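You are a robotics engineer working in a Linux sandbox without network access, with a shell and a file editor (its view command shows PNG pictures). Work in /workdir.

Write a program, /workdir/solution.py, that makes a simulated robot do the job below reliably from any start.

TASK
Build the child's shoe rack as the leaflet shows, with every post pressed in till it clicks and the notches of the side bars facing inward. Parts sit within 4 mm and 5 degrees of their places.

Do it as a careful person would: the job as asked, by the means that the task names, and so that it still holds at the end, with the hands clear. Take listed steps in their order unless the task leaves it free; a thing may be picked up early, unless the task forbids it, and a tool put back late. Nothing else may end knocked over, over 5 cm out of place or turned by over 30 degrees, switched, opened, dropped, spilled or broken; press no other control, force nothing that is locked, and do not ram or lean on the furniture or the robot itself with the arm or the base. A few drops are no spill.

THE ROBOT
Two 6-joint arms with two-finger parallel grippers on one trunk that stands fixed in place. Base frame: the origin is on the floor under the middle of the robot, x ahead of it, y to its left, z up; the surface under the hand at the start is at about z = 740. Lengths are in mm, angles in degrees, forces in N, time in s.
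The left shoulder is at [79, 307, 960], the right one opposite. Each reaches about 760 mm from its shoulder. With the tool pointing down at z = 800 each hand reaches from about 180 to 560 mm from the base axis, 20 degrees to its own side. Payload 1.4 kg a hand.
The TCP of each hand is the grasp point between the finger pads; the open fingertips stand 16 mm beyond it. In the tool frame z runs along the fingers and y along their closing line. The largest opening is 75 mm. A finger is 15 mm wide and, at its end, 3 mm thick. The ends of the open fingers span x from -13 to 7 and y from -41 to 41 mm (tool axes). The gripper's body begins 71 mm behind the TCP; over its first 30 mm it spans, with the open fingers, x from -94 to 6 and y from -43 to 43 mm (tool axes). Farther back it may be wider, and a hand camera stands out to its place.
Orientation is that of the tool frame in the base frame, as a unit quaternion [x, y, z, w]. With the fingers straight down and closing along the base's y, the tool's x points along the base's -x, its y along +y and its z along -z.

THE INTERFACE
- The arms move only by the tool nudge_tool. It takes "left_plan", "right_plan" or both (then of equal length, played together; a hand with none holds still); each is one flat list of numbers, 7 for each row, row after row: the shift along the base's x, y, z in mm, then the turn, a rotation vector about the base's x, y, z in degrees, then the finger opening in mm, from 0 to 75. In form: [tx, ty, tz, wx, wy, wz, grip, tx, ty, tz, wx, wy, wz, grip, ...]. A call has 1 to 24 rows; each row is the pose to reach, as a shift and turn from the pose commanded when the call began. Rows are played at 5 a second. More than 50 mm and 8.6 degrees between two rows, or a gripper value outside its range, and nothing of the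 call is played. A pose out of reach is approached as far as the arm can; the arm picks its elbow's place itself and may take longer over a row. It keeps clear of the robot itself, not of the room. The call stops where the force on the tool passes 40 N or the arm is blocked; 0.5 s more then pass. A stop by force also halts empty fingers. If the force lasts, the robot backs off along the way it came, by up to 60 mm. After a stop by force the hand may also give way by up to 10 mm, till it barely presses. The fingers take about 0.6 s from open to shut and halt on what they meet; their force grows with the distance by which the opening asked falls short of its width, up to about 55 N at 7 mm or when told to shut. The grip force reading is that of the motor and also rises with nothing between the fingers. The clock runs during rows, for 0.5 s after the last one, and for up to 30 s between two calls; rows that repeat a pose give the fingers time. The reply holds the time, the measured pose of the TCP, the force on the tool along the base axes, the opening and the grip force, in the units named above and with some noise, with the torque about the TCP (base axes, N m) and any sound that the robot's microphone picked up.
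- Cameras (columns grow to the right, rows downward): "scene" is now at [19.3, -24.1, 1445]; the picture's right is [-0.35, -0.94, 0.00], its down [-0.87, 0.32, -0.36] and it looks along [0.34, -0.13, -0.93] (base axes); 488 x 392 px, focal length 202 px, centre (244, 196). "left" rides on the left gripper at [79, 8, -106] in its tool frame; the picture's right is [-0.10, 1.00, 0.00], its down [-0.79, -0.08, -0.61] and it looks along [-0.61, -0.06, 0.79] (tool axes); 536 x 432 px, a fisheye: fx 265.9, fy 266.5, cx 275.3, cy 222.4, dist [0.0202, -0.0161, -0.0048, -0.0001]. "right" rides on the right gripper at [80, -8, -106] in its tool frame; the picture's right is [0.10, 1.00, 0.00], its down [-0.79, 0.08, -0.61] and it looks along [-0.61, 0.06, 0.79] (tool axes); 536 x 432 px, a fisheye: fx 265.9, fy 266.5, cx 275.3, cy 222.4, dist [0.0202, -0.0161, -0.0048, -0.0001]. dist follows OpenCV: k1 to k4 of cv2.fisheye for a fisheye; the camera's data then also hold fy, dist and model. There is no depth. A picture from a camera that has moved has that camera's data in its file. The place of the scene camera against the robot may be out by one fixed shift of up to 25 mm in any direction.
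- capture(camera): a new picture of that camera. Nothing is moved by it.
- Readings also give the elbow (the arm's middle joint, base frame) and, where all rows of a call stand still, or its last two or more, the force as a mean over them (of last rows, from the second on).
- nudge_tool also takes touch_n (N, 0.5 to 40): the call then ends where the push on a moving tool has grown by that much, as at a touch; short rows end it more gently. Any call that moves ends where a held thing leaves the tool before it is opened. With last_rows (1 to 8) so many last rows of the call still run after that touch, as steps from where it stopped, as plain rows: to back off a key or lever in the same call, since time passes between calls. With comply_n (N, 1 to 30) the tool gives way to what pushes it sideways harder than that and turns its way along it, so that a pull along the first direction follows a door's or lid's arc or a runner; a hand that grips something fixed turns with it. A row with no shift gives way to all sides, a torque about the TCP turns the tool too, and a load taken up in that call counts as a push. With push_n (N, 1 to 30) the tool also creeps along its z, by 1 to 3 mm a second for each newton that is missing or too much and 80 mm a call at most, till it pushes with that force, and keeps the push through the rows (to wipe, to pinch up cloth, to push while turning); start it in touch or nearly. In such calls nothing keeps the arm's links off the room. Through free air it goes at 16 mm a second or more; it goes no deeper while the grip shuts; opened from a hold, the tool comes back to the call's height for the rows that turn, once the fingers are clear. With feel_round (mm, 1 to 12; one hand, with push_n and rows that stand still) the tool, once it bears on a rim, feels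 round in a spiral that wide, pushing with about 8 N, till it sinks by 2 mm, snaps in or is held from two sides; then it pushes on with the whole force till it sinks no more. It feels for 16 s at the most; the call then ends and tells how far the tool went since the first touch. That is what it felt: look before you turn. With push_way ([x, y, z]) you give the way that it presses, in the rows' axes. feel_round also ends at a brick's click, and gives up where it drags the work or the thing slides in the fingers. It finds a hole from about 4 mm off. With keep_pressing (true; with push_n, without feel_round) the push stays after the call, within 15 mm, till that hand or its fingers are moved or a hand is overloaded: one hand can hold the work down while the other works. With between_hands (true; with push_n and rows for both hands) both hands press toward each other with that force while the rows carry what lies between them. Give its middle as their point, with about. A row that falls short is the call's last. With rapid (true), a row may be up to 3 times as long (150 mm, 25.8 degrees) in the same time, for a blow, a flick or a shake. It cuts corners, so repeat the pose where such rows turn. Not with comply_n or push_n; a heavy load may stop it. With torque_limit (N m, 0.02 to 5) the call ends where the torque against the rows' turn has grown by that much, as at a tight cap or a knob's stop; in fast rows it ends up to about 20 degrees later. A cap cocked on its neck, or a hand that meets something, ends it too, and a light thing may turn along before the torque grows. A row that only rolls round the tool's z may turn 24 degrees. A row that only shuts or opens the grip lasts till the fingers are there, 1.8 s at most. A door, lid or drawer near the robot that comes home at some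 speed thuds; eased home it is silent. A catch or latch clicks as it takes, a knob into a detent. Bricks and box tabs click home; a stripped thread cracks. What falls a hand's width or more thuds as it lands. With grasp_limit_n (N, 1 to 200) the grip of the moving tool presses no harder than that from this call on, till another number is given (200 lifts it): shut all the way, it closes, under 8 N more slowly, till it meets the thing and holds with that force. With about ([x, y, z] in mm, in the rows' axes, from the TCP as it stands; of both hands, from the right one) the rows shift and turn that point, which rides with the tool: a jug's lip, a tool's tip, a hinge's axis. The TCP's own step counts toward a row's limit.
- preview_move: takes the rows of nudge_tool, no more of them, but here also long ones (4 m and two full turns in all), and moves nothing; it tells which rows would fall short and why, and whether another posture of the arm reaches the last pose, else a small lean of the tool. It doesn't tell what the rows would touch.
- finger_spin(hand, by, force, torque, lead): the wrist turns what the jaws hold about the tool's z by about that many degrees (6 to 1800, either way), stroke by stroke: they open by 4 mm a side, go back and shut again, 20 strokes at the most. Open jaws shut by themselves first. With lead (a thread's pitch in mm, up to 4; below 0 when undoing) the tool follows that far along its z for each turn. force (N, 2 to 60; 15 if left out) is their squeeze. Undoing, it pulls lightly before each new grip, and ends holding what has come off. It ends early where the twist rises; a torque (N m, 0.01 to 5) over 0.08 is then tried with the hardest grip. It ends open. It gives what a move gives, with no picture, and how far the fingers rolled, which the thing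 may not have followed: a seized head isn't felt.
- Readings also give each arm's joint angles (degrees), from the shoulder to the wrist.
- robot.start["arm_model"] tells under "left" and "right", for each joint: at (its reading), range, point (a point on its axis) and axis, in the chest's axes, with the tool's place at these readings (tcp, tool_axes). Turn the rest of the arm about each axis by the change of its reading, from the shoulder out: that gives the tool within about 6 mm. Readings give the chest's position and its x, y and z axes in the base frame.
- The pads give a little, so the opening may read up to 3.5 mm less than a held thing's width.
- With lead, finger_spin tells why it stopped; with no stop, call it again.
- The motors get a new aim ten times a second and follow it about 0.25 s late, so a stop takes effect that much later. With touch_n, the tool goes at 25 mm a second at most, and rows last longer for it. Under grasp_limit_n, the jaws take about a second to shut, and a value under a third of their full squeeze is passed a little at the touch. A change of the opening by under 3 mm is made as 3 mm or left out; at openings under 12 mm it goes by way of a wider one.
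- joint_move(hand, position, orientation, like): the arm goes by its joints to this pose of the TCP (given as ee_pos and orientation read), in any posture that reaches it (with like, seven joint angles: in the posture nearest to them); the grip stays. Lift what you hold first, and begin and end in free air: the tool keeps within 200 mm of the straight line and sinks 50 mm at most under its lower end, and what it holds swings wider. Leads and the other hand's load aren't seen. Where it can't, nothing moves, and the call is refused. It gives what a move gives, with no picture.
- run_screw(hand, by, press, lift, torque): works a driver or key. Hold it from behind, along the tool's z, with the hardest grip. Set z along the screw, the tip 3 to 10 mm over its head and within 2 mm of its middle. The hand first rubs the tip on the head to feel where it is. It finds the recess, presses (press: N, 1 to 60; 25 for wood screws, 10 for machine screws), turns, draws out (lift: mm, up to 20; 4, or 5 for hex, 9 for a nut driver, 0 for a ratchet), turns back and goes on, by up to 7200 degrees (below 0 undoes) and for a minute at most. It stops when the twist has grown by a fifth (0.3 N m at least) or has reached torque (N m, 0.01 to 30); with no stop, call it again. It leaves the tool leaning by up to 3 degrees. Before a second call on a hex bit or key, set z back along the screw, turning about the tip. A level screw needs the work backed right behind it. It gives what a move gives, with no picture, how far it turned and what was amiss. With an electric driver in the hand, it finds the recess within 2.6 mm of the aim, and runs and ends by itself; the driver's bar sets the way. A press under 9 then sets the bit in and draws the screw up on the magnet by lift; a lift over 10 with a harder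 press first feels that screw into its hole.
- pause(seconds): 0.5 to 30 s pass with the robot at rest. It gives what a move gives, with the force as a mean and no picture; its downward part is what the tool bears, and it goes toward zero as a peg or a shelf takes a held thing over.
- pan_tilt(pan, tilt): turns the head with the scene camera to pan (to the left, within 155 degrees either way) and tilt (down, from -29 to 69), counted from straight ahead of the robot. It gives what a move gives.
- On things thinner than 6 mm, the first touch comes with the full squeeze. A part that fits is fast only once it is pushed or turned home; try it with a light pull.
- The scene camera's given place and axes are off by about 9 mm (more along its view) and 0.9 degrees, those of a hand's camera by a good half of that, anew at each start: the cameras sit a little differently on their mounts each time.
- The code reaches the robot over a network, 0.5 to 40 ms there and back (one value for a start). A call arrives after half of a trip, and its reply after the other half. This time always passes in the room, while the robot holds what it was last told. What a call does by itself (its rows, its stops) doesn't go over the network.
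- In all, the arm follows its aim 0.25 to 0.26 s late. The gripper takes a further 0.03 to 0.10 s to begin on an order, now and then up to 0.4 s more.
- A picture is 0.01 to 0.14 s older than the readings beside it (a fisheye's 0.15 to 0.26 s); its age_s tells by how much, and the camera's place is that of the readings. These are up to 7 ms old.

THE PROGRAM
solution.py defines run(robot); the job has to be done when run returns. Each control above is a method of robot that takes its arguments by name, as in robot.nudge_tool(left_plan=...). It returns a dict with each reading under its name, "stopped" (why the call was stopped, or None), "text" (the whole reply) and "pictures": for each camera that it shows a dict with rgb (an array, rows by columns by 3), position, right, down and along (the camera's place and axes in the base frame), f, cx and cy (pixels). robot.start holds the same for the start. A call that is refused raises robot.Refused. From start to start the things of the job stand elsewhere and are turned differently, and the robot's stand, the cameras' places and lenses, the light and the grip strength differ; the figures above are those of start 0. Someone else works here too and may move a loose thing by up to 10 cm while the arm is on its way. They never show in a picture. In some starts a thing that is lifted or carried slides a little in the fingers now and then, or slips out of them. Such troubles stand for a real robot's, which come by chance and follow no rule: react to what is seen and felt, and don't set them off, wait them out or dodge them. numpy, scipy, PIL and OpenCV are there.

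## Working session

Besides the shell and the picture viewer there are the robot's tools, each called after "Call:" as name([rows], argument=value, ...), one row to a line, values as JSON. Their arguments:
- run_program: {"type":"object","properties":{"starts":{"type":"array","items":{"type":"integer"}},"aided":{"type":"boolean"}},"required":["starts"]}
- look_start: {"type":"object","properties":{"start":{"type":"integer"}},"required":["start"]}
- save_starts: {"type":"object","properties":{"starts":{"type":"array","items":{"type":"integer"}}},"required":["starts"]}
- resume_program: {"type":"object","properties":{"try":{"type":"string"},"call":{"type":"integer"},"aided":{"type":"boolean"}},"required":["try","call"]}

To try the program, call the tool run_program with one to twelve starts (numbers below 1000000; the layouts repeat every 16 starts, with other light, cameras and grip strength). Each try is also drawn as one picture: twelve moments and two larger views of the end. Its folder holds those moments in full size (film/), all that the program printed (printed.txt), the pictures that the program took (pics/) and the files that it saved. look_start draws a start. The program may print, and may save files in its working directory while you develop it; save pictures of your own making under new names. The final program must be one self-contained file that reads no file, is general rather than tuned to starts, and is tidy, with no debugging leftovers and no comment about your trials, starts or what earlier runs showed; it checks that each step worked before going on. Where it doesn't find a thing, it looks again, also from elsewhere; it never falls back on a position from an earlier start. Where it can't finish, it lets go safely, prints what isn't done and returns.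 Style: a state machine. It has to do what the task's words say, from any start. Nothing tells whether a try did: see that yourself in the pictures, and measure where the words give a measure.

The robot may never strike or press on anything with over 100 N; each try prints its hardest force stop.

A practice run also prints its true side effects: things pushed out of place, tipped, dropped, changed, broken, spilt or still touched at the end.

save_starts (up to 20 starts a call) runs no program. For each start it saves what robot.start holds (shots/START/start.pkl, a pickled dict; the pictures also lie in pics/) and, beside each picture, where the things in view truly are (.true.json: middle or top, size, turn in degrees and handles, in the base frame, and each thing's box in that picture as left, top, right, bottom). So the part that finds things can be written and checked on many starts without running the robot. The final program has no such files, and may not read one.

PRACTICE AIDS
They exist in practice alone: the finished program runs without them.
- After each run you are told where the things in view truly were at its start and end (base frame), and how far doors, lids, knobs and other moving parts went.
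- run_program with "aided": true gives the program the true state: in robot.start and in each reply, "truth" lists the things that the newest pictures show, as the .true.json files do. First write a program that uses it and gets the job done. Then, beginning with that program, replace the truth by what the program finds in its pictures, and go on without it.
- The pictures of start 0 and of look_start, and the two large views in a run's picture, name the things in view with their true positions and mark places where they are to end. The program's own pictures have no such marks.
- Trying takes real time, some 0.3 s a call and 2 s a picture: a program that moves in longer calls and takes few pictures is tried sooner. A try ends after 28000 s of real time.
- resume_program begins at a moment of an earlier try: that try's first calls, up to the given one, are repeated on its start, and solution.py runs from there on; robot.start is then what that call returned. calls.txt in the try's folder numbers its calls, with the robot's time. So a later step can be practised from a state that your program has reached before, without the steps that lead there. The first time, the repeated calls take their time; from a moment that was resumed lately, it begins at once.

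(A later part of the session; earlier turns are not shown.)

```bash
cd /workdir; head -40 runs/008_start4/printed.txt; ls runs/008_start4/pics; cat runs/008_start4/calls.txt | tail -5 | cut -c1-200; python -c "
from mont import mont; import glob
mont(sorted(glob.glob('runs/008_start4/pics/0*_left.png'))[-6:],'v/a.png',3,1.1)"
```

```text
1 line r p [ 329.57 -398.93  997.49] e [-0.54  1.57 -1.58  1.62 -1.35 -2.3 ] F [-4.3, 1.8, -2.9]  g 74.9 0.0  
2 line l p [554.02 185.49 916.61] e [ 0.37  1.68 -1.8  -0.82  1.34  1.14] F [-5.8, 2.3, -1.1]  g 35.8 0.1  
4 line l p [561.99 187.42 879.39] e [-0.37  1.33  0.7  -1.4   1.17  0.93] F [-0.8, 0.2, 1.8]  g 35.8 0.0  
   err [ 4.01 -1.42  5.61] dq [ 0.03 -0.35 -0.3  -0.58 -0.17 -0.22]
5 settle l p [570.69 185.27 888.33] e [-0.37 -1.63 -0.71 -1.19 -0.9  -0.9 ] F [-0.8, 0.0, -2.1]  g 35.8 0.1  
   err [-4.69  0.73 -3.33] dq [ 0.03 -0.25  0.9   0.22  0.03 -0.02]
6 settle l p [570.3  185.06 888.64] e [-0.37 -1.78  1.4   1.24 -0.8  -0.9 ] F [6.4, -2.2, 0.2]  g 35.8 0.0  
   err [-4.3   0.94 -3.64] dq [ 0.03 -0.15  0.8   0.22  0.13 -0.02]
7 settle l p [563.02 187.45 880.98] e [-0.37 -1.93  1.    0.95  0.84 -0.8 ] F [5.0, -1.0, -0.2]  g 35.8 0.1  
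   err [ 2.98 -1.45  4.02] dq [ 0.03 -0.15 -0.4  -0.28 -0.17  0.08]
8 settle l p [563.71 186.8  881.26] e [-0.37 -2.08 -0.98 -1.11 -0.75 -0.7 ] F [1.9, -1.0, -1.1]  g 35.8 0.0  
   err [ 2.29 -0.8   3.74] dq [ 0.03 -0.15 -0.4  -0.08  0.03  0.18]
9 settle l p [564.83 187.59 882.4 ] e [-0.27 -2.23 -1.18 -1.11 -0.75 -0.6 ] F [0.5, -0.5, -1.9]  g 35.8 0.1  
   err [ 1.17 -1.59  2.6 ] dq [ 0.13 -0.15 -0.2  -0.08  0.03  0.28]
10 settle l p [565.58 184.19 884.14] e [ 0.15 -2.38 -1.08 -1.11 -0.65  1.07] F [-0.1, 0.1, -2.6]  g 35.8 0.1  
12 line l p [563.61 184.4  851.08] e [-0.03  1.51  1.09 -1.81 -0.52  0.95] F [0.0, -0.2, 2.7]  g 35.8 0.2  
   err [ 2.39  1.6  -1.08] dq [-0.17  0.17  0.09 -0.7   0.12 -0.12]
13 settle l p [565.59 186.75 848.53] e [-0.3   1.68  0.38 -1.12  0.55  0.95] F [-0.4, -0.3, 2.1]  g 35.8 0.1  
   err [ 0.41 -0.75  1.47] dq [ 0.03  0.17 -0.71  0.7  -0.18 -0.12]
14 settle l p [565.44 186.03 848.54] e [-0.3   1.86 -1.68  1.5  -0.63  0.75] F [-5.5, 0.9, -1.5]  g 35.8 0.2  
   err [ 0.56 -0.03  1.46] dq [ 0.03  0.17 -0.71  0.7   0.02 -0.32]
15 settle l p [565.75 185.83 850.41] e [-0.3   1.73 -1.28  0.99 -0.53 -0.89] F [-7.0, 1.0, -0.5]  g 35.8 0.0  
   err [ 0.25  0.17 -0.41] dq [ 0.03 -0.13  0.39 -0.5   0.12 -0.12]
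16 settle l p [567.4  186.4  852.15] e [-0.3  -1.38  0.75 -1.26  0.28 -0.89] F [4.1, -2.0, -0.2]  g 35.8 0.0  
   err [-1.4  -0.4  -2.15] dq [ 0.03 -0.03  0.49 -0.3  -0.18 -0.12]
17 settle l p [565.91 186.25 849.77] e [-0.3  -1.28  0.55 -1.06 -0.53 -0.69] F [5.2, -1.2, -0.7]  g 35.8 0.0  
   err [ 0.09 -0.25  0.23] dq [ 0.03  0.07 -0.21  0.2   0.02  0.08]
   TRUE rack post [566.0, 186.0, 807.0] tilt 0 yaw -90.0 [748.0, 866.0]
19 grip l p [566.48 187.07 849.91] e [-0.2  -1.28  0.55 -0.96 -0.53 -0.69] F [3.8, -0.6, 0.5] [3.75, -1.32, 0.26] g 13.1 55.5  
   TRUE rack post [565.0, 185.0, 807.0] tilt 0 yaw -90.0 [748.0, 866.0]
21 line l p [566.35 187.14 882.48] e [-0.07 -2.33 -1.62  1.63 -0.51 -0.6 ] F [0.3, -0.1, -3.2]  g 13.1 54.8  
   TRUE rack post [565.0, 185.0, 839.0] tilt 1 yaw -90.0 [780.0, 898.0]
23 line l p [569.25 185.46 988.51] e [-0.03  2.43 -2.5   3.17 -0.37 -0.51] F [-7.9, 1.5, -3.5]  g 13.1 54.5  
   TRUE rack post [570.0, 184.0, 947.0] tilt 1 yaw -90.0 [888.0, 1006.0]
[540.48 110.19 766.  ]
25 line l p [478.54 130.   987.52] e [ 0.01 -1.82  0.8  -1.66  0.15  0.75] F [5.0, -2.3, 1.5]  g 13.1 55.0  
26 line l p [544.68 107.11 898.33] e [-0.46  1.17 -1.49 -1.24 -0.58 -0.88] F [-7.0, 2.4, -0.8]  g 13.1 54.8  
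27 line l p [539.62 110.99 881.66] e [-0.42 -2.21  1.35 -2.03 -0.62 -0.97] F [6.9, -2.9, -0.7]  g 13.1 54.8  
   err [ 0.85 -0.8   1.34] dq [ 0.04 -0.38  0.55 -0.79 -0.04 -0.09]
28 settle l p [540.19 110.79 878.61] e [-0.42 -2.59  1.1  -1.72 -0.62 -0.97] F [6.6, -3.1, 0.9]  g 13.1 54.8  
000_left.json
000_left.png
000_right.json
000_right.png
000_scene.json
000_scene.png
004_left.json
004_left.png
013_left.json
013_left.png
021_left.json
021_left.png
023_left.json
023_left.png
025_left.json
025_left.png
028_left.json
028_left.png
036_left.json
036_left.png
27 27.3 s nudge_tool
28 28.0 s nudge_tool
29 28.8 s nudge_tool
30 29.8 s nudge_tool
31 29.8 s capture
```

View /workdir/v/a.png

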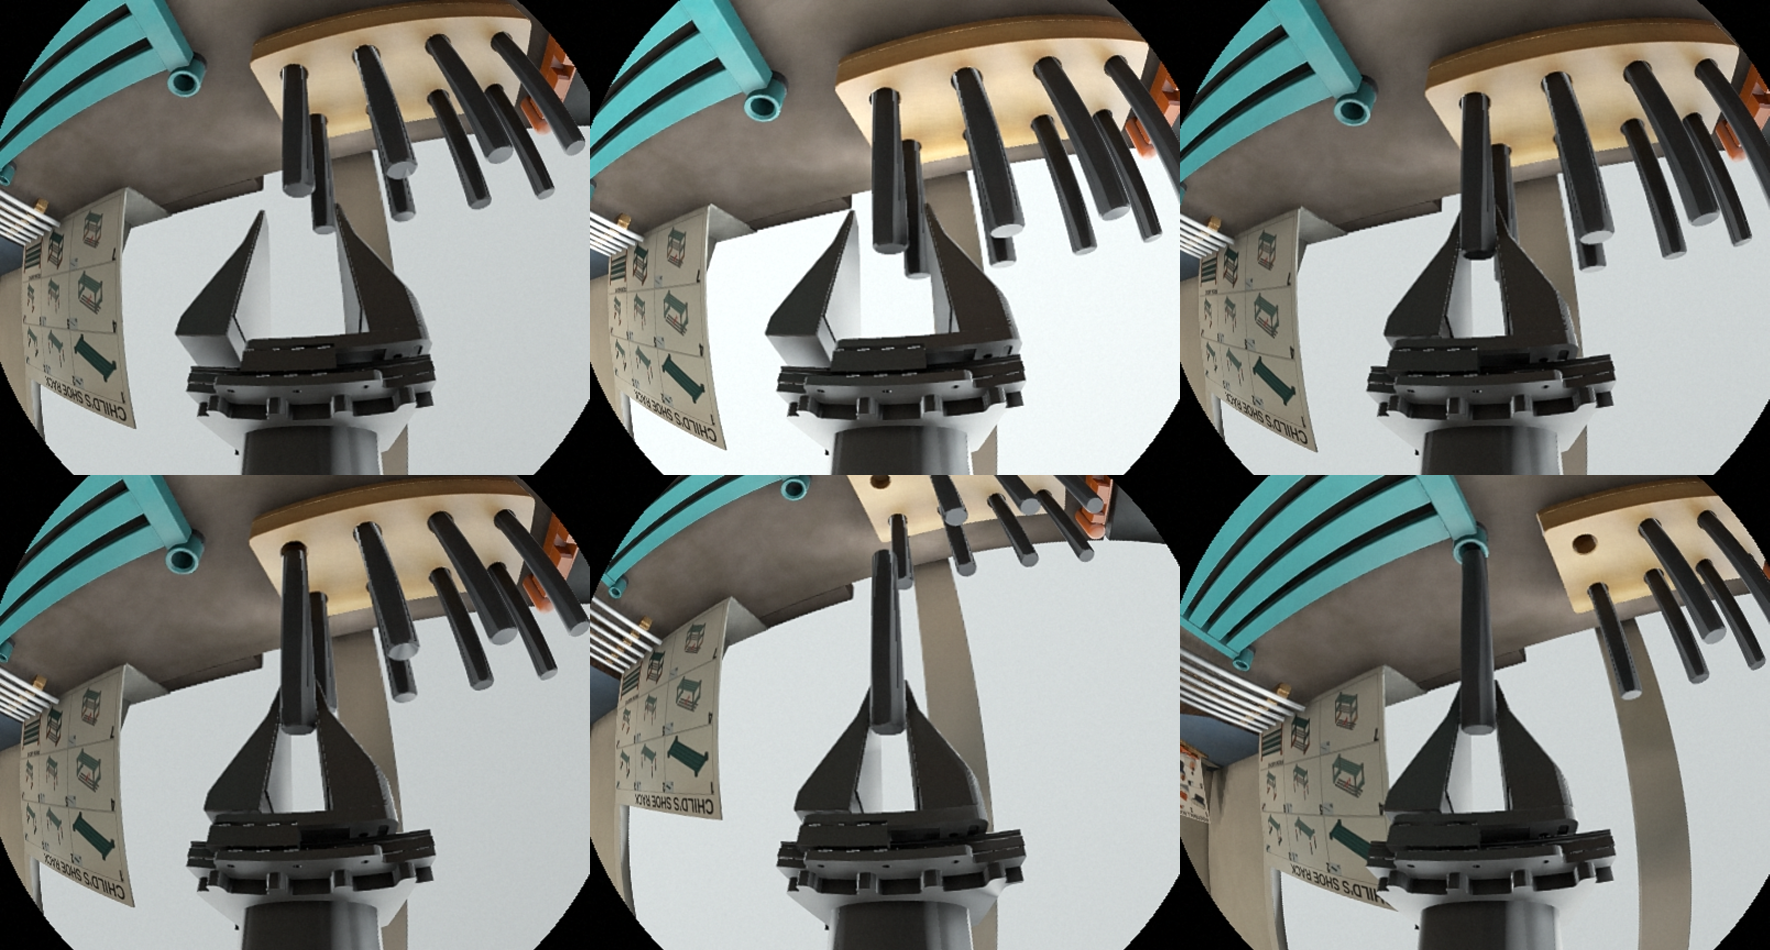

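```bash
cd /workdir; cat >> dev/base1.py <<'EOF'
def press(b,h,T,F,tag='press',hold=2):
    qt=b.ik(h,T); _,Jc,_=b.k[h].fk(qt,True); dq=np.linalg.solve(Jc,np.r_[unit(F),0,0,0]); 
    e=np.where(np.abs(dq)>2e-4,np.where(dq>0,b.E[h][1],b.E[h][0]),b.qc[h]-b.q(h))
    qc=qt+e+Jc[:3].T@F/KP
    b.run(h,b.ramp(h,[qc],10)+[qc]*hold,tag=tag); print('      dq',np.degrees(b.q(h)-qt))
EOF
cat > solution.py <<'EOF'
import sys; sys.path.insert(0,'/workdir/dev')
from base1 import *
def run(robot):
    b=C(robot,'/workdir/runs/008_start4/a.pkl') if False else None
    print(robot.start.keys())
    s=np.array([540.48,110.19,766.])
    r=robot.pause(seconds=.5); robot.start.update({k:v for k,v in r.items() if k!='pictures'})
    b=C(robot,'/workdir/runs/008_start4/a.pkl'); h='left'
    T=tool(s+[0,0,102+15],azim(h,s),30)
    for z in (6,12,18,24):
        b.line(h,shift(T,[0,0,-z]),3)
        t=b.look(h); near(t,'post',s+[0,0,70])
    for F in (4,8,12,16,20,25,30):
        press(b,h,shift(T,[0,0,-33]),np.array([0,0,-F]))
        t=b.look(h); near(t,'post',s+[0,0,70]); near(t,'shelf',s)
    b.save()
EOF
```

```text
(no output)
```

Call:
resume_program(try="008_start4", call=31, aided=true)

```text
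start 4: the program ran to its end; ended at 47 s after 23 calls; force stops 0; side effects: sr post3 is still touched; picture: runs/009_start4/film.png
truly, at the start (base frame, mm): bottom shelf middle [447.0, -34.0, 753.0], turned -98.0 degrees; middle side bar middle [379.0, 434.0, 760.0], turned 153.0 degrees; middle side bar middle [388.0, 208.0, 760.0], turned 83.0 degrees; rack rail middle [475.0, -259.0, 758.0], turned 0.0 degrees; rack rail middle [475.0, -299.0, 758.0], turned 0.0 degrees; rack rail middle [475.0, -339.0, 758.0], turned 0.0 degrees; top side bar middle [421.0, 300.0, 759.0], turned -93.0 degrees; top side bar middle [590.0, 407.0, 759.0], turned -93.0 degrees; rack rail middle [475.0, -379.0, 758.0], turned 0.0 degrees; rack rail middle [475.0, -419.0, 758.0], turned 0.0 degrees; rack rail middle [475.0, -459.0, 758.0], turned 0.0 degrees; rack post middle [566.0, 336.0, 807.0], turned -90.0 degrees; rack post middle [566.0, 286.0, 807.0], turned -90.0 degrees; rack post middle [566.0, 236.0, 807.0], turned -90.0 degrees; rack post middle [566.0, 186.0, 807.0], turned -90.0 degrees; rack post middle [616.0, 336.0, 807.0], turned -90.0 degrees
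truly, at the end (base frame, mm): bottom shelf middle [447.0, -34.0, 753.0], turned -98.0 degrees; middle side bar middle [379.0, 434.0, 760.0], turned 153.0 degrees; middle side bar middle [388.0, 208.0, 760.0], turned 83.0 degrees; rack rail middle [475.0, -259.0, 758.0], turned 0.0 degrees; rack rail middle [475.0, -299.0, 758.0], turned 0.0 degrees; rack rail middle [475.0, -339.0, 758.0], turned 0.0 degrees; top side bar middle [421.0, 300.0, 759.0], turned -93.0 degrees; top side bar middle [590.0, 407.0, 759.0], turned -93.0 degrees; rack rail middle [475.0, -379.0, 758.0], turned 0.0 degrees; rack rail middle [475.0, -419.0, 758.0], turned 0.0 degrees; rack rail middle [475.0, -459.0, 758.0], turned 0.0 degrees; rack post middle [566.0, 336.0, 807.0], turned -90.0 degrees; rack post middle [566.0, 286.0, 807.0], turned -90.0 degrees; rack post middle [565.0, 236.0, 807.0], turned -90.0 degrees; rack post middle [541.0, 110.0, 807.0], turned -99.0 degrees; rack post middle [616.0, 336.0, 807.0], turned -90.0 degrees
ss l p [543.1  108.36 848.91] e [0.06 2.71 2.31 1.53 0.33 0.15] F [2.9, -0.8, 10.0] [2.37, -0.77, 9.62] g 13.1 54.8  
      dq [-0.05  0.57 -0.64 -0.2  -0.36  0.29]
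   TRUE rack post [541.0, 110.0, 808.0] tilt 0 yaw -99.0 [749.0, 867.0]
   TRUE bottom shelf [447.0, -34.0, 753.0] tilt 0 yaw -98.0 [740.0, 766.0]
42 press l p [541.96 107.49 847.5 ] e [ 0.01  4.16  2.95  3.75  0.67 -0.07] F [3.2, -2.0, 14.1] [3.1, -1.32, 14.27] g 13.1 54.1  
      dq [ 0.05  0.57 -0.34 -0.4  -0.46  0.29]
   TRUE rack post [541.0, 110.0, 808.0] tilt 1 yaw -99.0 [749.0, 867.0]
   TRUE bottom shelf [447.0, -34.0, 753.0] tilt 0 yaw -98.0 [740.0, 766.0]
44 press l p [541.19 108.75 844.83] e [ 0.05  5.61  3.3   6.26  0.96 -0.25] F [1.5, -1.9, 14.8] [1.62, -1.43, 14.79] g 13.1 55.5  ['heard: snap']
      dq [-0.05  0.57  0.26 -0.9  -0.46  0.29]
   TRUE rack post [541.0, 110.0, 807.0] tilt 0 yaw -99.0 [748.0, 866.0]
   TRUE bottom shelf [447.0, -34.0, 753.0] tilt 0 yaw -98.0 [740.0, 766.0]
46 press l p [539.93 109.2  843.98] e [ 0.1   7.06  4.14  8.07  1.19 -0.4 ] F [0.9, 0.0, 18.4] [0.85, -0.94, 18.38] g 13.1 55.1  
      dq [-0.05  0.57  0.36 -0.7  -0.46  0.29]
   TRUE rack post [541.0, 110.0, 807.0] tilt 0 yaw -99.0 [748.0, 866.0]
   TRUE bottom shelf [447.0, -34.0, 753.0] tilt 0 yaw -98.0 [740.0, 766.0]
48 press l p [537.24 108.25 841.28] e [-0.05  8.41  4.78  9.98  1.36 -0.52] F [-0.1, -0.8, 22.3] [0.52, -0.25, 21.69] g 13.1 55.5  
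      dq [ 0.15  0.67  0.66 -0.6  -0.46  0.29]
   TRUE rack post [541.0, 110.0, 807.0] tilt 0 yaw -99.0 [748.0, 866.0]
   TRUE bottom shelf [447.0, -34.0, 753.0] tilt 0 yaw -98.0 [740.0, 766.0]
50 press l p [543.07 107.4  848.01] e [-0.1  10.53  6.56 13.    1.36 -0.59] F [-0.6, 0.3, 4.5] [1.18, -0.61, 25.1] g 13.1 54.9 stopped in row 5 (left hand): the arm was blocked; the commanded pose is now the measured one ['stops so far: 1', 'stopped in row 5 (left hand): the arm was blocked; the commanded pose is now the measured one']
      dq [ 0.05  0.37  0.06 -1.1  -0.36  0.29]
   TRUE rack post [541.0, 110.0, 807.0] tilt 0 yaw -99.0 [748.0, 866.0]
   TRUE bottom shelf [447.0, -34.0, 753.0] tilt 0 yaw -98.0 [740.0, 766.0]
52 press l p [542.27 107.38 848.18] e [-0.15 12.44  7.64 15.42  1.38 -0.62] F [5.9, -2.7, 6.2] [6.03, -2.53, 5.68] g 13.1 55.5  ['stops so far: 1']
      dq [ 0.05  0.27  0.16 -1.   -0.46  0.29]
   TRUE rack post [541.0, 110.0, 807.0] tilt 0 yaw -99.0 [748.0, 866.0]
   TRUE bottom shelf [447.0, -34.0, 753.0] tilt 0 yaw -98.0 [740.0, 766.0]
```

```bash
cd /workdir; head -16 runs/009_start4/printed.txt;  python -c "
from mont import mont; import glob,cv2
f=sorted(glob.glob('runs/009_start4/pics/0*_left.png')); print(f)
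mont([cv2.imread(x)[0:300,150:400] for x in f[-11:-1]],'v/a.png',5,1.5)"
```

```text
dict_keys(['stopped', 'text', 't', 'left_ee_pos', 'left_orientation', 'left_contact_force', 'left_ft_torque', 'left_grip_width', 'left_grasp_force', 'left_joint angles', 'left_elbow', 'right_ee_pos', 'right_orientation', 'right_contact_force', 'right_ft_torque', 'right_grip_width', 'right_grasp_force', 'right_joint angles', 'right_elbow', 'chest position', 'chest axes', 'head pan, tilt', 'taken', 'truth', 'pictures', 'arm_model'])
32 line l p [540.34 110.5  878.35] e [-0.03  1.35  0.85 -1.47 -0.46  0.67] F [1.3, -0.2, 2.3]  g 13.1 55.2  
   TRUE rack post [538.0, 113.0, 837.0] tilt 0 yaw -99.0 [778.0, 896.0]
34 line l p [540.21 110.56 873.89] e [ 0.02  1.65  0.61 -1.44 -0.4   0.68] F [0.5, -0.2, 1.3]  g 13.1 55.4  
   TRUE rack post [538.0, 113.0, 832.0] tilt 0 yaw -99.0 [773.0, 892.0]
36 line l p [542.16 108.88 868.67] e [-0.04  1.47  0.72 -1.19 -0.34  0.69] F [-0.5, 0.3, 1.9]  g 13.1 55.1  
   TRUE rack post [540.0, 112.0, 827.0] tilt 1 yaw -99.0 [768.0, 886.0]
38 line l p [542.67 108.5  862.93] e [ 0.01  1.83  0.73 -0.68  0.02  0.4 ] F [-3.2, 1.0, 3.7]  g 13.1 55.0  
   TRUE rack post [540.0, 110.0, 822.0] tilt 1 yaw -99.0 [762.0, 881.0]
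40 press l p [543.1  108.36 848.91] e [0.06 2.71 2.31 1.53 0.33 0.15] F [2.9, -0.8, 10.0] [2.37, -0.77, 9.62] g 13.1 54.8  
      dq [-0.05  0.57 -0.64 -0.2  -0.36  0.29]
   TRUE rack post [541.0, 110.0, 808.0] tilt 0 yaw -99.0 [749.0, 867.0]
   TRUE bottom shelf [447.0, -34.0, 753.0] tilt 0 yaw -98.0 [740.0, 766.0]
42 press l p [541.96 107.49 847.5 ] e [ 0.01  4.16  2.95  3.75  0.67 -0.07] F [3.2, -2.0, 14.1] [3.1, -1.32, 14.27] g 13.1 54.1  
      dq [ 0.05  0.57 -0.34 -0.4  -0.46  0.29]
   TRUE rack post [541.0, 110.0, 808.0] tilt 1 yaw -99.0 [749.0, 867.0]
['runs/009_start4/pics/037_left.png', 'runs/009_start4/pics/040_left.png', 'runs/009_start4/pics/043_left.png', 'runs/009_start4/pics/045_left.png', 'runs/009_start4/pics/047_left.png', 'runs/009_start4/pics/049_left.png', 'runs/009_start4/pics/052_left.png', 'runs/009_start4/pics/054_left.png', 'runs/009_start4/pics/056_left.png', 'runs/009_start4/pics/058_left.png', 'runs/009_start4/pics/061_left.png', 'runs/009_start4/pics/063_left.png']
```

View /workdir/v/a.png

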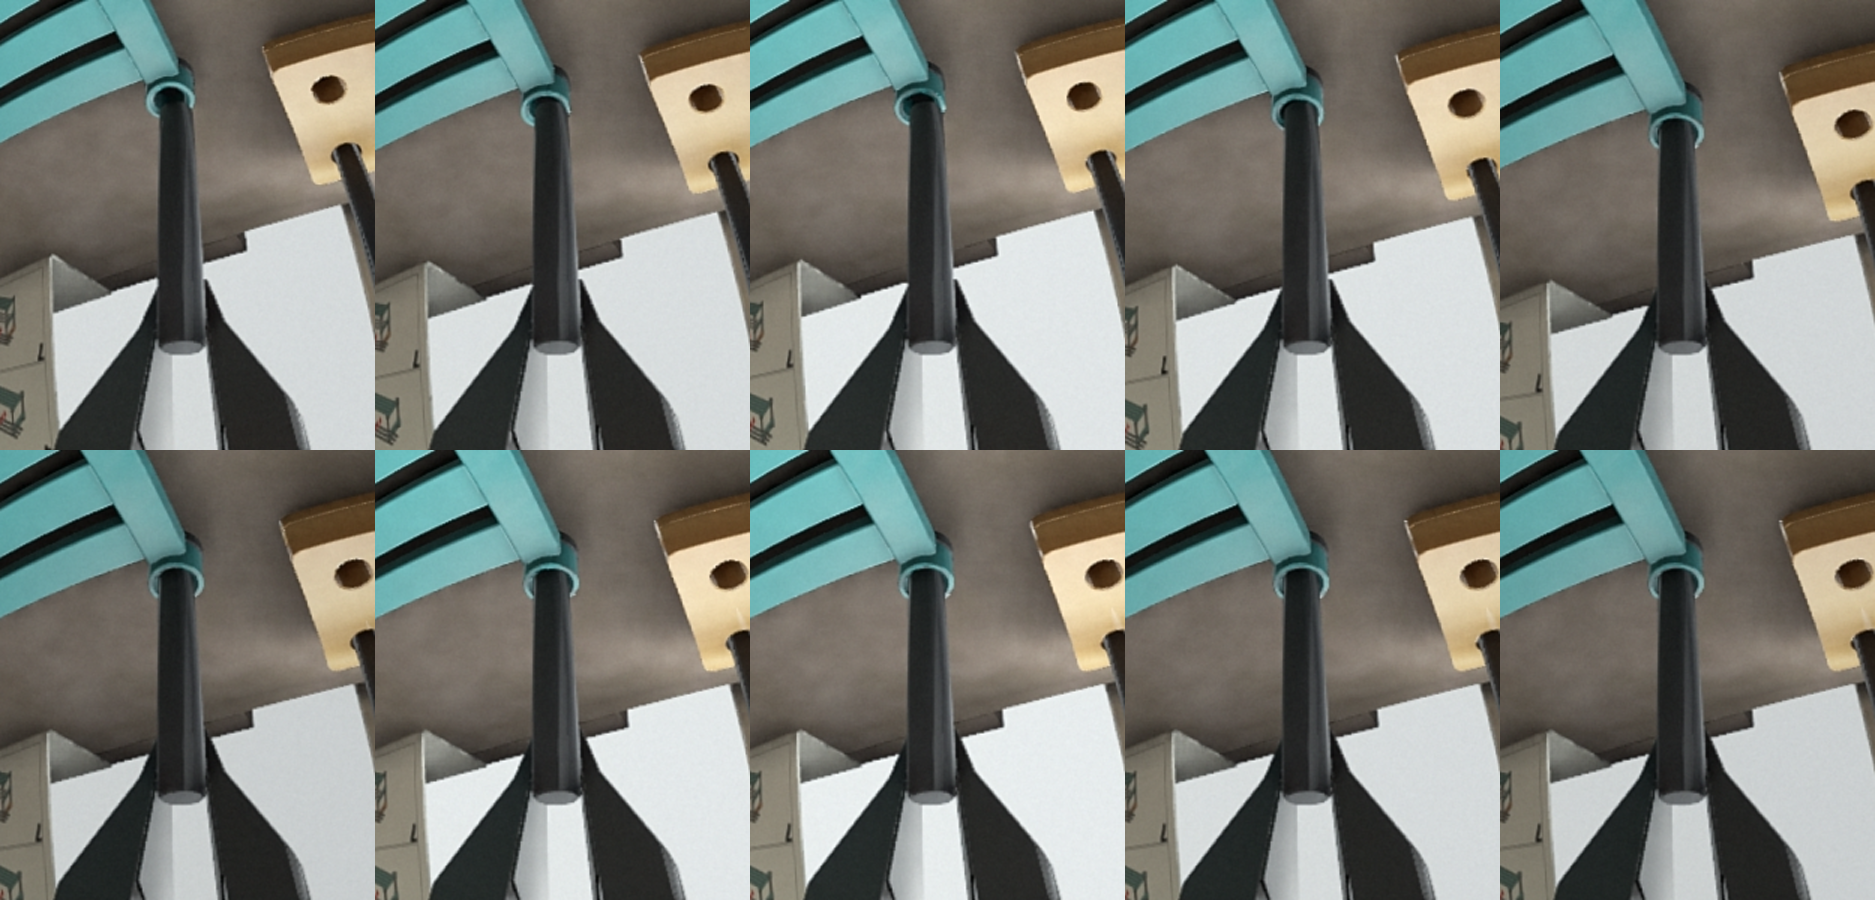

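```bash
cd /workdir; cat > dev/t9.py <<'EOF'
import pickle,json,glob
from base1 import *
st=pickle.load(open('../shots/4/start.pkl','rb')); k=Kin(st,'left'); print(np.degrees(k.lim)); print(k.pt,k.ax,k.T0,np.degrees(k.q0))
for s in range(16):
    th={}
    for f in glob.glob(f'../shots/{s}/pics/*.true.json'):
        for o in json.load(open(f))['things']: th[(o['name'],tuple(o['centre']))]=o
    sh=[o for o in th.values() if 'shelf' in o['name']][0]; S=pose(rot('z',sh['yaw']),sh['centre'])
    P=apply(S,np.array([[x,y,0] for x in(-155.8,155.8) for y in(-72.5,72.5)])); P=P[np.argsort(-P[:,1])]
    rl=np.hypot(P[:,0]-60,P[:,1]-300); rr=np.hypot(P[:,0]-60,P[:,1]+300)
    po=np.array([o['centre'] for o in th.values() if 'post' in o['name']])
    print(s,sh['centre'][:2],sh['yaw'],'L',rl.round(),'R',rr.round(),'posts r',np.hypot(po[:,0]-60,po[:,1]-300).round(), [(o['name'][0],int(o['centre'][0]),int(o['centre'][1]),int(o['yaw'])) for o in th.values() if 'bar' in o['name']])
EOF
cd dev; python t9.py
```

```text
[[-148.  173.]
 [ -88.  118.]
 [   2.  175.]
 [ -88.   88.]
 [   2.  178.]
 [-118.  118.]]
[[  60.   300.1  918.9]
 [  77.3  310.2  959.8]
 [ 103.1  325.4 1222.1]
 [ 319.5  452.7 1197.8]
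 [ 351.6  471.6 1122.6]
 [ 316.8  450.9 1088.5]] [[ 0.    0.   -1.  ]
 [-0.51  0.86  0.  ]
 [-0.51  0.86  0.  ]
 [-0.51  0.86  0.  ]
 [ 0.86  0.51 -0.03]
 [ 0.02  0.02  1.  ]] [[ -1.    -0.02  -0.02 270.  ]
 [ -0.02   1.    -0.02 447.5 ]
 [  0.02  -0.02  -1.   958.6 ]
 [  0.     0.     0.     1.  ]] [-30.46   6.51 102.78  72.37  89.66 -29.46]
0 [357.0, -115.0] -89.0 L [448. 342. 680. 616.] R [502. 406. 373. 229.] posts r [356. 365. 381. 403. 406.] [('m', 251, 298, -92), ('m', 241, 139, 96), ('t', 241, 203, -85), ('t', 287, 86, 88)]
1 [392.0, 93.0] -88.0 L [402. 260. 546. 451.] R [680. 602. 475. 354.] posts r [459. 433. 412. 395. 502.] [('m', 281, 538, 18), ('m', 299, 392, 92), ('t', 379, 509, 178), ('t', 320, 292, 90)]
2 [369.0, 33.0] -86.0 L [385. 254. 573. 494.] R [617. 534. 433. 302.] posts r [401. 382. 368. 361. 447.] [('m', 289, 489, 66), ('m', 244, 280, 72), ('t', 242, 395, -85), ('t', 214, 43, -1)]
3 [451.0, -72.0] -100.0 L [403. 541. 590. 692.] R [525. 613. 305. 440.] posts r [499. 500. 504. 513. 549.] [('m', 449, 381, 29), ('m', 415, 200, 97), ('t', 677, 175, -10), ('t', 414, 143, 88)]
4 [447.0, -34.0] -98.0 L [377. 517. 561. 663.] R [547. 632. 318. 449.] posts r [507. 506. 510. 519. 557.] [('m', 379, 434, 153), ('m', 388, 208, 83), ('t', 421, 300, -93), ('t', 590, 407, -93)]
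5 [317.0, -78.0] -106.0 L [310. 445. 528. 617.] R [454. 510. 171. 289.] posts r [399. 386. 379. 379. 446.] [('m', 240, 380, 159), ('m', 246, 206, 90), ('t', 271, 262, -94), ('t', 261, 150, -85)]
6 [494.0, 57.0] -91.0 L [374. 517. 535. 643.] R [630. 722. 412. 542.] posts r [527. 517. 512. 512. 575.] [('m', 428, 493, 84), ('m', 331, 82, 167), ('t', 393, 428, -97), ('t', 399, 326, -64)]
7 [424.0, -10.0] -86.0 L [451. 323. 642. 559.] R [620. 522. 468. 329.] posts r [434. 421. 413. 411. 481.] [('m', 275, 436, -180), ('m', 320, 252, 90), ('t', 301, 304, -86), ('t', 332, 209, 91)]
8 [409.0, 1.0] -94.0 L [319. 457. 522. 616.] R [544. 625. 306. 434.] posts r [506. 487. 472. 462. 552.] [('m', 347, 482, -41), ('m', 367, 289, -91), ('t', 364, 351, -95), ('t', 589, 109, -146)]
9 [429.0, -1.0] -74.0 L [417. 308. 646. 582.] R [613. 500. 510. 366.] posts r [489. 474. 465. 462. 536.] [('m', 442, 485, -170), ('m', 345, 290, 93), ('t', 380, 359, -86), ('t', 344, 240, 90)]
10 [390.0, -49.0] -93.0 L [326. 455. 559. 643.] R [489. 575. 268. 405.] posts r [412. 407. 409. 416. 462.] [('m', 278, 316, 83), ('m', 245, 111, -7), ('t', 296, 254, -88), ('t', 530, -5, 174)]
11 [469.0, -39.0] -70.0 L [456. 361. 702. 645.] R [605. 479. 548. 404.] posts r [538. 522. 510. 502. 584.] [('m', 411, 423, -61), ('m', 428, 253, 85), ('t', 395, 314, -82), ('t', 419, 197, 91)]
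12 [351.0, 36.0] 96.0 L [361. 234. 560. 487.] R [607. 524. 424. 292.] posts r [360. 348. 342. 344. 408.] [('m', 273, 462, 21), ('m', 236, 295, 91), ('t', 257, 347, -87), ('t', 270, 242, 90)]
13 [487.0, -35.0] -91.0 L [399. 534. 603. 699.] R [553. 654. 369. 508.] posts r [498. 508. 522. 541. 548.] [('m', 409, 396, -98), ('m', 417, 204, 98), ('t', 387, 326, -88), ('t', 347, -8, -16)]
14 [438.0, 10.0] -91.0 L [336. 473. 538. 633.] R [560. 649. 340. 473.] posts r [448. 444. 446. 454. 497.] [('m', 616, 365, -178), ('m', 353, 330, 83), ('t', 363, 391, -96), ('t', 370, 215, 86)]
15 [375.0, 3.0] -80.0 L [382. 267. 602. 536.] R [591. 494. 444. 303.] posts r [445. 426. 410. 401. 490.] [('m', 278, 487, -53), ('m', 310, 297, 109), ('t', 321, 384, 87), ('t', 321, 222, 92)]
```

```bash
cd /workdir; python - <<'EOF'
s=open('dev/base1.py').read()
s=s.replace("s.cmd[h]=T; s.qc[h]=qs[-1]; q=s.q(h)","s.cmd[h]=T; s.qc[h]=qs[-1]; q=s.q(h)\n        if s.r['stopped'] and 'now the measured' in s.r['stopped']: s.cmd[h]=s.meas(h); s.qc[h]=q")
s=s.replace("err=T[:3,3]-A[:3,3]; print('   err',err,'dq',np.degrees(dq))","err=T[:3,3]-A[:3,3]")
s=s.replace("tag=tag,quiet=False); s.learn(h,dq,q)","tag=tag,quiet=True); s.learn(h,dq,q)\n        print('   settled',i,T[:3,3]-s.true(h)[:3,3])")
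s+='''
def pick(b,h,T,g,up=50):
    b.line(h,shift(T,[0,0,up+30]),30,g=g,quiet=True); b.line(h,shift(T,[0,0,up-15]),10,quiet=True); b.settle(h,shift(T,[0,0,up-15]),2,3)
    b.line(h,T,8,quiet=True); b.settle(h,T,1.2,4); b.grip(h,0)
'''
open('dev/base1.py','w').write(s)
EOF
cat > solution.py <<'EOF'
import sys; sys.path.insert(0,'/workdir/dev')
from base1 import *
def run(robot):
    b=C(robot,'/workdir/runs/008_start4/a.pkl'); h='left'
    S=pose(rot('z',-98),[447,-34,740]); s=apply(S,np.array([-155.8,72.5,26]))
    T=tool(s+[2,-2,102+15],azim(h,s),30)
    b.line(h,shift(T,[0,0,-26]),3)
    for F in (6,10,14,18):
        press(b,h,shift(T,[0,0,-33]),np.array([0,0,-F]))
        if 'snap' in b.r['text']: break
    b.run(h,b.ramp(h,[b.q(h)],15)); b.grip(h,36); b.line(h,shift(T,[0,0,60]),15)
    p=np.array([566,236,850.]); pick(b,h,tool(p,azim(h,p),20),36)
    b.line(h,shift(b.true(h),[0,0,45]),8); b.line(h,shift(b.true(h),[-80,0,60]),20)
    s=apply(S,np.array([-155.8,-72.5,26]))
    T=tool(s+[0,0,102+6],azim(h,s),20)
    b.line(h,shift(T,[0,0,40]),25); b.line(h,T,5); b.settle(h,T)
    o=near(b.look(h),'post',s+[0,0,65]); d=np.array(o['centre'])-b.true(h)[:3,3]; print(s,d)
    for off in ([0,5,0],[0,4,0],[4,0,0],[0,-3,0],[0,0,0]):
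        T=tool(s+[0,0,59+4]+off-d,azim(h,s),20)
        b.line(h,shift(T,[0,0,10]),5,quiet=True); b.line(h,T,3,quiet=True); b.settle(h,T)
        print('OFF',off); near(b.look(h),'post',s+[0,0,65])
        b.line(h,shift(T,[0,0,-14]),2)
        t=b.look(h); near(t,'post',s+[0,0,65]); near(t,'shelf',s)
    for F in (6,10,14,18):
        press(b,h,shift(T,[0,0,-22]),np.array([0,0,-F]))
        if 'snap' in b.r['text']: break
    b.run(h,b.ramp(h,[b.q(h)],15)); b.grip(h,36); b.line(h,shift(T,[0,0,80]),15)
    t=b.look(h); near(t,'post',s+[0,0,65])
    # bar
    Bp=pose(rot('z',83),[388,208,740]); T=tool(apply(Bp,np.array([0,-20,25.])),-7,25)
    b.line(h,shift(T,[0,0,170]),25); pick(b,h,T,36); near(b.look(h),'middle',Bp[:3,3])
    b.line(h,shift(T,[0,0,170]),15); near(b.look(h),'middle',Bp[:3,3])
    b.dump('a.pkl')
    b.save()
EOF
```

```text
(no output)
```

Call:
resume_program(try="008_start4", call=31, aided=true)

```text
start 4: the program ran to its end; ended at 138 s after 98 calls; force stops 1, the hardest at 43 N; side effects: none; picture: runs/010_start4/film.png
truly, at the start (base frame, mm): bottom shelf middle [447.0, -34.0, 753.0], turned -98.0 degrees; middle side bar middle [379.0, 434.0, 760.0], turned 153.0 degrees; middle side bar middle [388.0, 208.0, 760.0], turned 83.0 degrees; rack rail middle [475.0, -259.0, 758.0], turned 0.0 degrees; rack rail middle [475.0, -299.0, 758.0], turned 0.0 degrees; rack rail middle [475.0, -339.0, 758.0], turned 0.0 degrees; top side bar middle [421.0, 300.0, 759.0], turned -93.0 degrees; top side bar middle [590.0, 407.0, 759.0], turned -93.0 degrees; rack rail middle [475.0, -379.0, 758.0], turned 0.0 degrees; rack rail middle [475.0, -419.0, 758.0], turned 0.0 degrees; rack rail middle [475.0, -459.0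, 758.0], turned 0.0 degrees; rack post middle [566.0, 336.0, 807.0], turned -90.0 degrees; rack post middle [566.0, 286.0, 807.0], turned -90.0 degrees; rack post middle [566.0, 236.0, 807.0], turned -90.0 degrees; rack post middle [566.0, 186.0, 807.0], turned -90.0 degrees; rack post middle [616.0, 336.0, 807.0], turned -90.0 degrees
truly, at the end (base frame, mm): bottom shelf middle [447.0, -34.0, 753.0], turned -98.0 degrees; middle side bar middle [379.0, 434.0, 760.0], turned 153.0 degrees; middle side bar middle [461.0, 188.0, 760.0], turned 81.0 degrees; rack rail middle [475.0, -259.0, 758.0], turned 0.0 degrees; rack rail middle [475.0, -299.0, 758.0], turned 0.0 degrees; rack rail middle [475.0, -339.0, 758.0], turned 0.0 degrees; top side bar middle [421.0, 300.0, 759.0], turned -93.0 degrees; top side bar middle [590.0, 407.0, 759.0], turned -93.0 degrees; rack rail middle [475.0, -379.0, 758.0], turned 0.0 degrees; rack rail middle [475.0, -419.0, 758.0], turned 0.0 degrees; rack rail middle [475.0, -459.0, 758.0], turned 0.0 degrees; rack post middle [566.0, 335.0, 807.0], turned -89.0 degrees; rack post middle [566.0, 285.0, 807.0], turned -89.0 degrees; rack post middle [568.0, 235.0, 807.0], turned -93.0 degrees; rack post middle [541.0, 109.0, 807.0], turned -99.0 degrees; rack post middle [616.0, 336.0, 807.0], turned -89.0 degrees
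[254.17 152.28 883.17] e [-0.14  0.59  1.17 -1.21 -0.88  0.75] F [-0.7, -0.9, 2.7]  g 0.0 39.7  
   TRUE rack post [541.0, 109.0, 807.0] tilt 0 yaw -99.0 [748.0, 866.0]
   TRUE bottom shelf [447.0, -34.0, 753.0] tilt 0 yaw -98.0 [740.0, 766.0]
107 press l p [240.   161.07 863.75] e [-0.15  0.66  1.02 -1.27 -0.79  0.55] F [-0.4, -0.5, 2.3] [-0.58, -0.37, 1.96] g 0.0 40.1  
      dq [ 0.01  0.92  1.34  1.65 -0.28  0.23]
108 press l p [233.69 165.05 857.57] e [-0.17  0.91  0.72 -0.2  -0.72  0.38] F [-0.1, -0.1, 1.2] [-0.3, -0.03, 1.85] g 0.0 39.9  
      dq [ 0.01  1.32  2.44  1.65 -0.38  0.23]
109 press l p [229.29 168.08 851.95] e [-0.18  0.67  0.91  0.86 -0.77  0.22] F [-0.4, -0.5, 2.0] [-0.42, -0.9, 1.59] g 0.0 39.8  
      dq [ 0.01  2.22  3.04  1.65 -0.38  0.23]
110 press l p [218.84 174.46 845.85] e [-0.29  0.83  0.61  0.93 -0.84  0.09] F [-1.5, -0.6, 1.6] [-0.66, -0.33, 1.48] g 0.0 40.0  
      dq [ 0.11  2.72  4.14  2.65 -0.48  0.23]
111  l p [219.9  174.87 846.24] e [ 0.1  0.   0.1  0.  -0.2  0. ] F [0.6, -0.4, -0.4]  g 0.0 39.6  
112 grip l p [219.7  174.57 846.24] e [ 0.   0.   0.1  0.  -0.2  0. ] F [0.6, -0.7, -0.9] [0.75, -0.6, -0.56] g 35.8 0.1  
113 line l p [255.82 151.53 976.45] e [ 0.09  0.4  -1.16  1.78 -0.05  0.08] F [-1.5, 1.6, -2.7]  g 35.8 0.0  
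   TRUE rack post [541.0, 109.0, 807.0] tilt 0 yaw -99.0 [748.0, 866.0]
115 line l p [406.53 204.43 933.83] e [-0.12  0.77 -1.64 -0.9   1.1   1.21] F [-4.3, 0.1, -1.9]  g 35.8 0.1  
   settled 2 [-4.19  0.61  0.62]
125 settle l p [423.75 199.45 785.94] e [-0.66 11.55  5.23  2.43  2.34 -0.74] F [-3.2, 0.6, 9.3]  g 35.8 0.0 stopped in row 1 (left hand): the force on the tool passed its limit at 43 N (the readings are from after the stop); the commanded pose is now the measured one ['stops so far: 1, the hardest at 43 N', 'stopped in row 1 (left hand): the force on the tool passed its limit at 43 N (the readings are from after the stop); the commanded pose is now the measured one']
   settled 3 [-15.9    6.11 -20.94]
126 grip l p [425.89 196.75 787.39] e [ 0.   0.1  0.   0.6  0.7 -0.1] F [0.2, -0.4, 3.3] [-0.15, -0.14, 2.57] g 0.0 42.6  ['stops so far: 1, the hardest at 43 N']
   TRUE middle side bar [461.0, 188.0, 760.0] tilt 0 yaw 81.0 [740.0, 780.0]
128 line l p [408.02 204.46 924.89] e [-0.02 -1.58 -2.75  2.41  1.19 -0.18] F [-0.2, -0.6, -3.3]  g 0.0 42.5  ['stops so far: 1, the hardest at 43 N']
   TRUE middle side bar [461.0, 188.0, 760.0] tilt 0 yaw 81.0 [740.0, 780.0]
STATE a.pkl call 129
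```

```bash
cd /workdir; cat runs/010_start4/printed.txt | cut -c1-220;  python -c "
from mont import mont; import glob,cv2
f=sorted(glob.glob('runs/010_start4/pics/*_left.png'))
mont(f[-4:],'v/a.png',2,1.5)"
```

```text
32 line l p [542.7  107.83 863.75] e [ 0.01  2.15  0.5  -1.22 -0.19  0.59] F [0.2, 0.0, 1.6]  g 13.1 55.0  
33 press l p [541.77 106.65 847.92] e [0.01 4.37 1.31 2.54 0.16 0.18] F [-1.9, 1.4, 9.1] [-1.98, 1.28, 9.61] g 13.1 55.2  
      dq [ 0.01 -0.03  0.6  -0.74 -0.43  0.46]
34 press l p [541.63 106.79 847.04] e [-0.    5.73  2.26  4.55  0.44 -0.09] F [-3.4, 1.5, 13.3] [-3.47, 1.5, 13.62] g 13.1 55.4  
      dq [ 0.01  0.07  0.6  -0.74 -0.43  0.36]
35 press l p [541.02 107.98 843.77] e [ 0.09  6.68  3.5   6.17  0.66 -0.34] F [-4.9, 1.3, 18.1] [-4.91, 1.09, 17.45] g 13.1 55.0  ['heard: snap']
      dq [-0.09  0.57  0.3  -0.34 -0.43  0.36]
36  l p [543.57 106.39 848.39] e [-0.1  0.3  0.3  0.2 -0.1  0. ] F [-2.1, -0.3, 2.4]  g 13.1 55.1  
37 grip l p [544.06 107.18 849.28] e [ 0.   0.4  0.3  0.2 -0.1  0. ] F [0.8, 0.4, 0.8] [0.11, 0.01, 0.93] g 36.2 0.0  
38 line l p [543.41 107.43 940.9 ] e [ 0.08  2.54 -2.47  2.91  0.48 -0.94] F [-7.1, 2.6, -2.2]  g 36.2 0.1  
   settled 2 [ 4.97 -0.82  4.23]
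   settled 3 [-1.25  1.08 -4.73]
49 grip l p [568.6  235.76 854.95] e [-0.11 -1.52  1.27 -1.56 -0.59 -0.82] F [4.1, -0.9, -0.5] [4.41, -0.6, 0.03] g 0.0 40.4  
50 line l p [569.34 235.58 898.91] e [-0.09  1.82 -1.31  1.8  -0.49 -0.71] F [-8.9, 0.9, -1.8]  g 0.0 39.9  
51 line l p [488.07 241.52 961.45] e [ 0.52 -1.17 -0.05  1.78  1.25  1.15] F [5.2, -0.4, 1.6]  g 0.0 39.9  
52 line l p [399.01 125.9  915.03] e [-0.04 -2.22  1.63 -2.25 -0.91  0.61] F [4.6, -2.3, 1.5]  g 0.0 39.8  
53 line l p [395.77 129.96 868.69] e [-0.65  0.99  1.22 -1.68 -1.25 -0.97] F [-0.1, -1.0, 2.2]  g 0.0 39.4  
   settled 5 [-1.34 -0.89 -0.31]
   TRUE rack post [541.0, 109.0, 807.0] tilt 0 yaw -99.0 [748.0, 866.0]
[396.89 130.37 766.  ] [142.77 -22.27 -67.31]
   settled 5 [-1.23  0.86 -1.24]
OFF [0, 5, 0]
   TRUE rack post [541.0, 109.0, 807.0] tilt 0 yaw -99.0 [748.0, 866.0]
71 line l p [254.19 157.01 883.38] e [-0.19  1.12  0.66 -1.07  0.76 -0.84] F [0.5, 0.4, 2.8]  g 0.0 40.1  
   TRUE rack post [541.0, 109.0, 807.0] tilt 0 yaw -99.0 [748.0, 866.0]
   TRUE bottom shelf [447.0, -34.0, 753.0] tilt 0 yaw -98.0 [740.0, 766.0]
   settled 5 [ 0.07 -0.14 -0.22]
OFF [0, 4, 0]
   TRUE rack post [541.0, 109.0, 807.0] tilt 0 yaw -99.0 [748.0, 866.0]
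81 line l p [255.08 156.06 883.28] e [ 0.02  0.89  0.92 -1.23  0.76  0.38] F [0.1, -0.7, 2.1]  g 0.0 40.0  
   TRUE rack post [541.0, 109.0, 807.0] tilt 0 yaw -99.0 [748.0, 866.0]
   TRUE bottom shelf [447.0, -34.0, 753.0] tilt 0 yaw -98.0 [740.0, 766.0]
   settled 5 [-0.31 -0.04 -0.32]
OFF [4, 0, 0]
   TRUE rack post [541.0, 109.0, 807.0] tilt 0 yaw -99.0 [748.0, 866.0]
91 line l p [257.56 153.22 882.86] e [-0.16  1.11  0.6  -0.98  0.73  0.67] F [-0.9, 0.1, 2.5]  g 0.0 40.1  
   TRUE rack post [541.0, 109.0, 807.0] tilt 0 yaw -99.0 [748.0, 866.0]
   TRUE bottom shelf [447.0, -34.0, 753.0] tilt 0 yaw -98.0 [740.0, 766.0]
   settled 1 [-0.21 -0.02  0.43]
OFF [0, -3, 0]
   TRUE rack post [541.0, 109.0, 807.0] tilt 0 yaw -99.0 [748.0, 866.0]
97 line l p [254.47 149.64 881.98] e [-0.08  0.79  1.02 -1.19  0.88 -0.99] F [-0.4, -0.1, 2.0]  g 0.0 39.7  
   TRUE rack post [541.0, 109.0, 807.0] tilt 0 yaw -99.0 [748.0, 866.0]
   TRUE bottom shelf [447.0, -34.0, 753.0] tilt 0 yaw -98.0 [740.0, 766.0]
   settled 3 [-0.13  0.29 -0.37]
OFF [0, 0, 0]
   TRUE rack post [541.0, 109.0, 807.0] tilt 0 yaw -99.0 [748.0, 866.0]
105 line l p [254.17 152.28 883.17] e [-0.14  0.59  1.17 -1.21 -0.88  0.75] F [-0.7, -0.9, 2.7]  g 0.0 39.7  
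   TRUE rack post [541.0, 109.0, 807.0] tilt 0 yaw -99.0 [748.0, 866.0]
   TRUE bottom shelf [447.0, -34.0, 753.0] tilt 0 yaw -98.0 [740.0, 766.0]
107 press l p [240.   161.07 863.75] e [-0.15  0.66  1.02 -1.27 -0.79  0.55] F [-0.4, -0.5, 2.3] [-0.58, -0.37, 1.96] g 0.0 40.1  
      dq [ 0.01  0.92  1.34  1.65 -0.28  0.23]
108 press l p [233.69 165.05 857.57] e [-0.17  0.91  0.72 -0.2  -0.72  0.38] F [-0.1, -0.1, 1.2] [-0.3, -0.03, 1.85] g 0.0 39.9  
      dq [ 0.01  1.32  2.44  1.65 -0.38  0.23]
109 press l p [229.29 168.08 851.95] e [-0.18  0.67  0.91  0.86 -0.77  0.22] F [-0.4, -0.5, 2.0] [-0.42, -0.9, 1.59] g 0.0 39.8  
      dq [ 0.01  2.22  3.04  1.65 -0.38  0.23]
110 press l p [218.84 174.46 845.85] e [-0.29  0.83  0.61  0.93 -0.84  0.09] F [-1.5, -0.6, 1.6] [-0.66, -0.33, 1.48] g 0.0 40.0  
      dq [ 0.11  2.72  4.14  2.65 -0.48  0.23]
111  l p [219.9  174.87 846.24] e [ 0.1  0.   0.1  0.  -0.2  0. ] F [0.6, -0.4, -0.4]  g 0.0 39.6  
112 grip l p [219.7  174.57 846.24] e [ 0.   0.   0.1  0.  -0.2  0. ] F [0.6, -0.7, -0.9] [0.75, -0.6, -0.56] g 35.8 0.1  
113 line l p [255.82 151.53 976.45] e [ 0.09  0.4  -1.16  1.78 -0.05  0.08] F [-1.5, 1.6, -2.7]  g 35.8 0.0  
   TRUE rack post [541.0, 109.0, 807.0] tilt 0 yaw -99.0 [748.0, 866.0]
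115 line l p [406.53 204.43 933.83] e [-0.12  0.77 -1.64 -0.9   1.1   1.21] F [-4.3, 0.1, -1.9]  g 35.8 0.1  
   settled 2 [-4.19  0.61  0.62]
125 settle l p [423.75 199.45 785.94] e [-0.66 11.55  5.23  2.43  2.34 -0.74] F [-3.2, 0.6, 9.3]  g 35.8 0.0 stopped in row 1 (left hand): the force on the tool passed its limit at 43 N (the readings are from after the s
   settled 3 [-15.9    6.11 -20.94]
126 grip l p [425.89 196.75 787.39] e [ 0.   0.1  0.   0.6  0.7 -0.1] F [0.2, -0.4, 3.3] [-0.15, -0.14, 2.57] g 0.0 42.6  ['stops so far: 1, the hardest at 43 N']
   TRUE middle side bar [461.0, 188.0, 760.0] tilt 0 yaw 81.0 [740.0, 780.0]
128 line l p [408.02 204.46 924.89] e [-0.02 -1.58 -2.75  2.41  1.19 -0.18] F [-0.2, -0.6, -3.3]  g 0.0 42.5  ['stops so far: 1, the hardest at 43 N']
   TRUE middle side bar [461.0, 188.0, 760.0] tilt 0 yaw 81.0 [740.0, 780.0]
STATE a.pkl call 129
```

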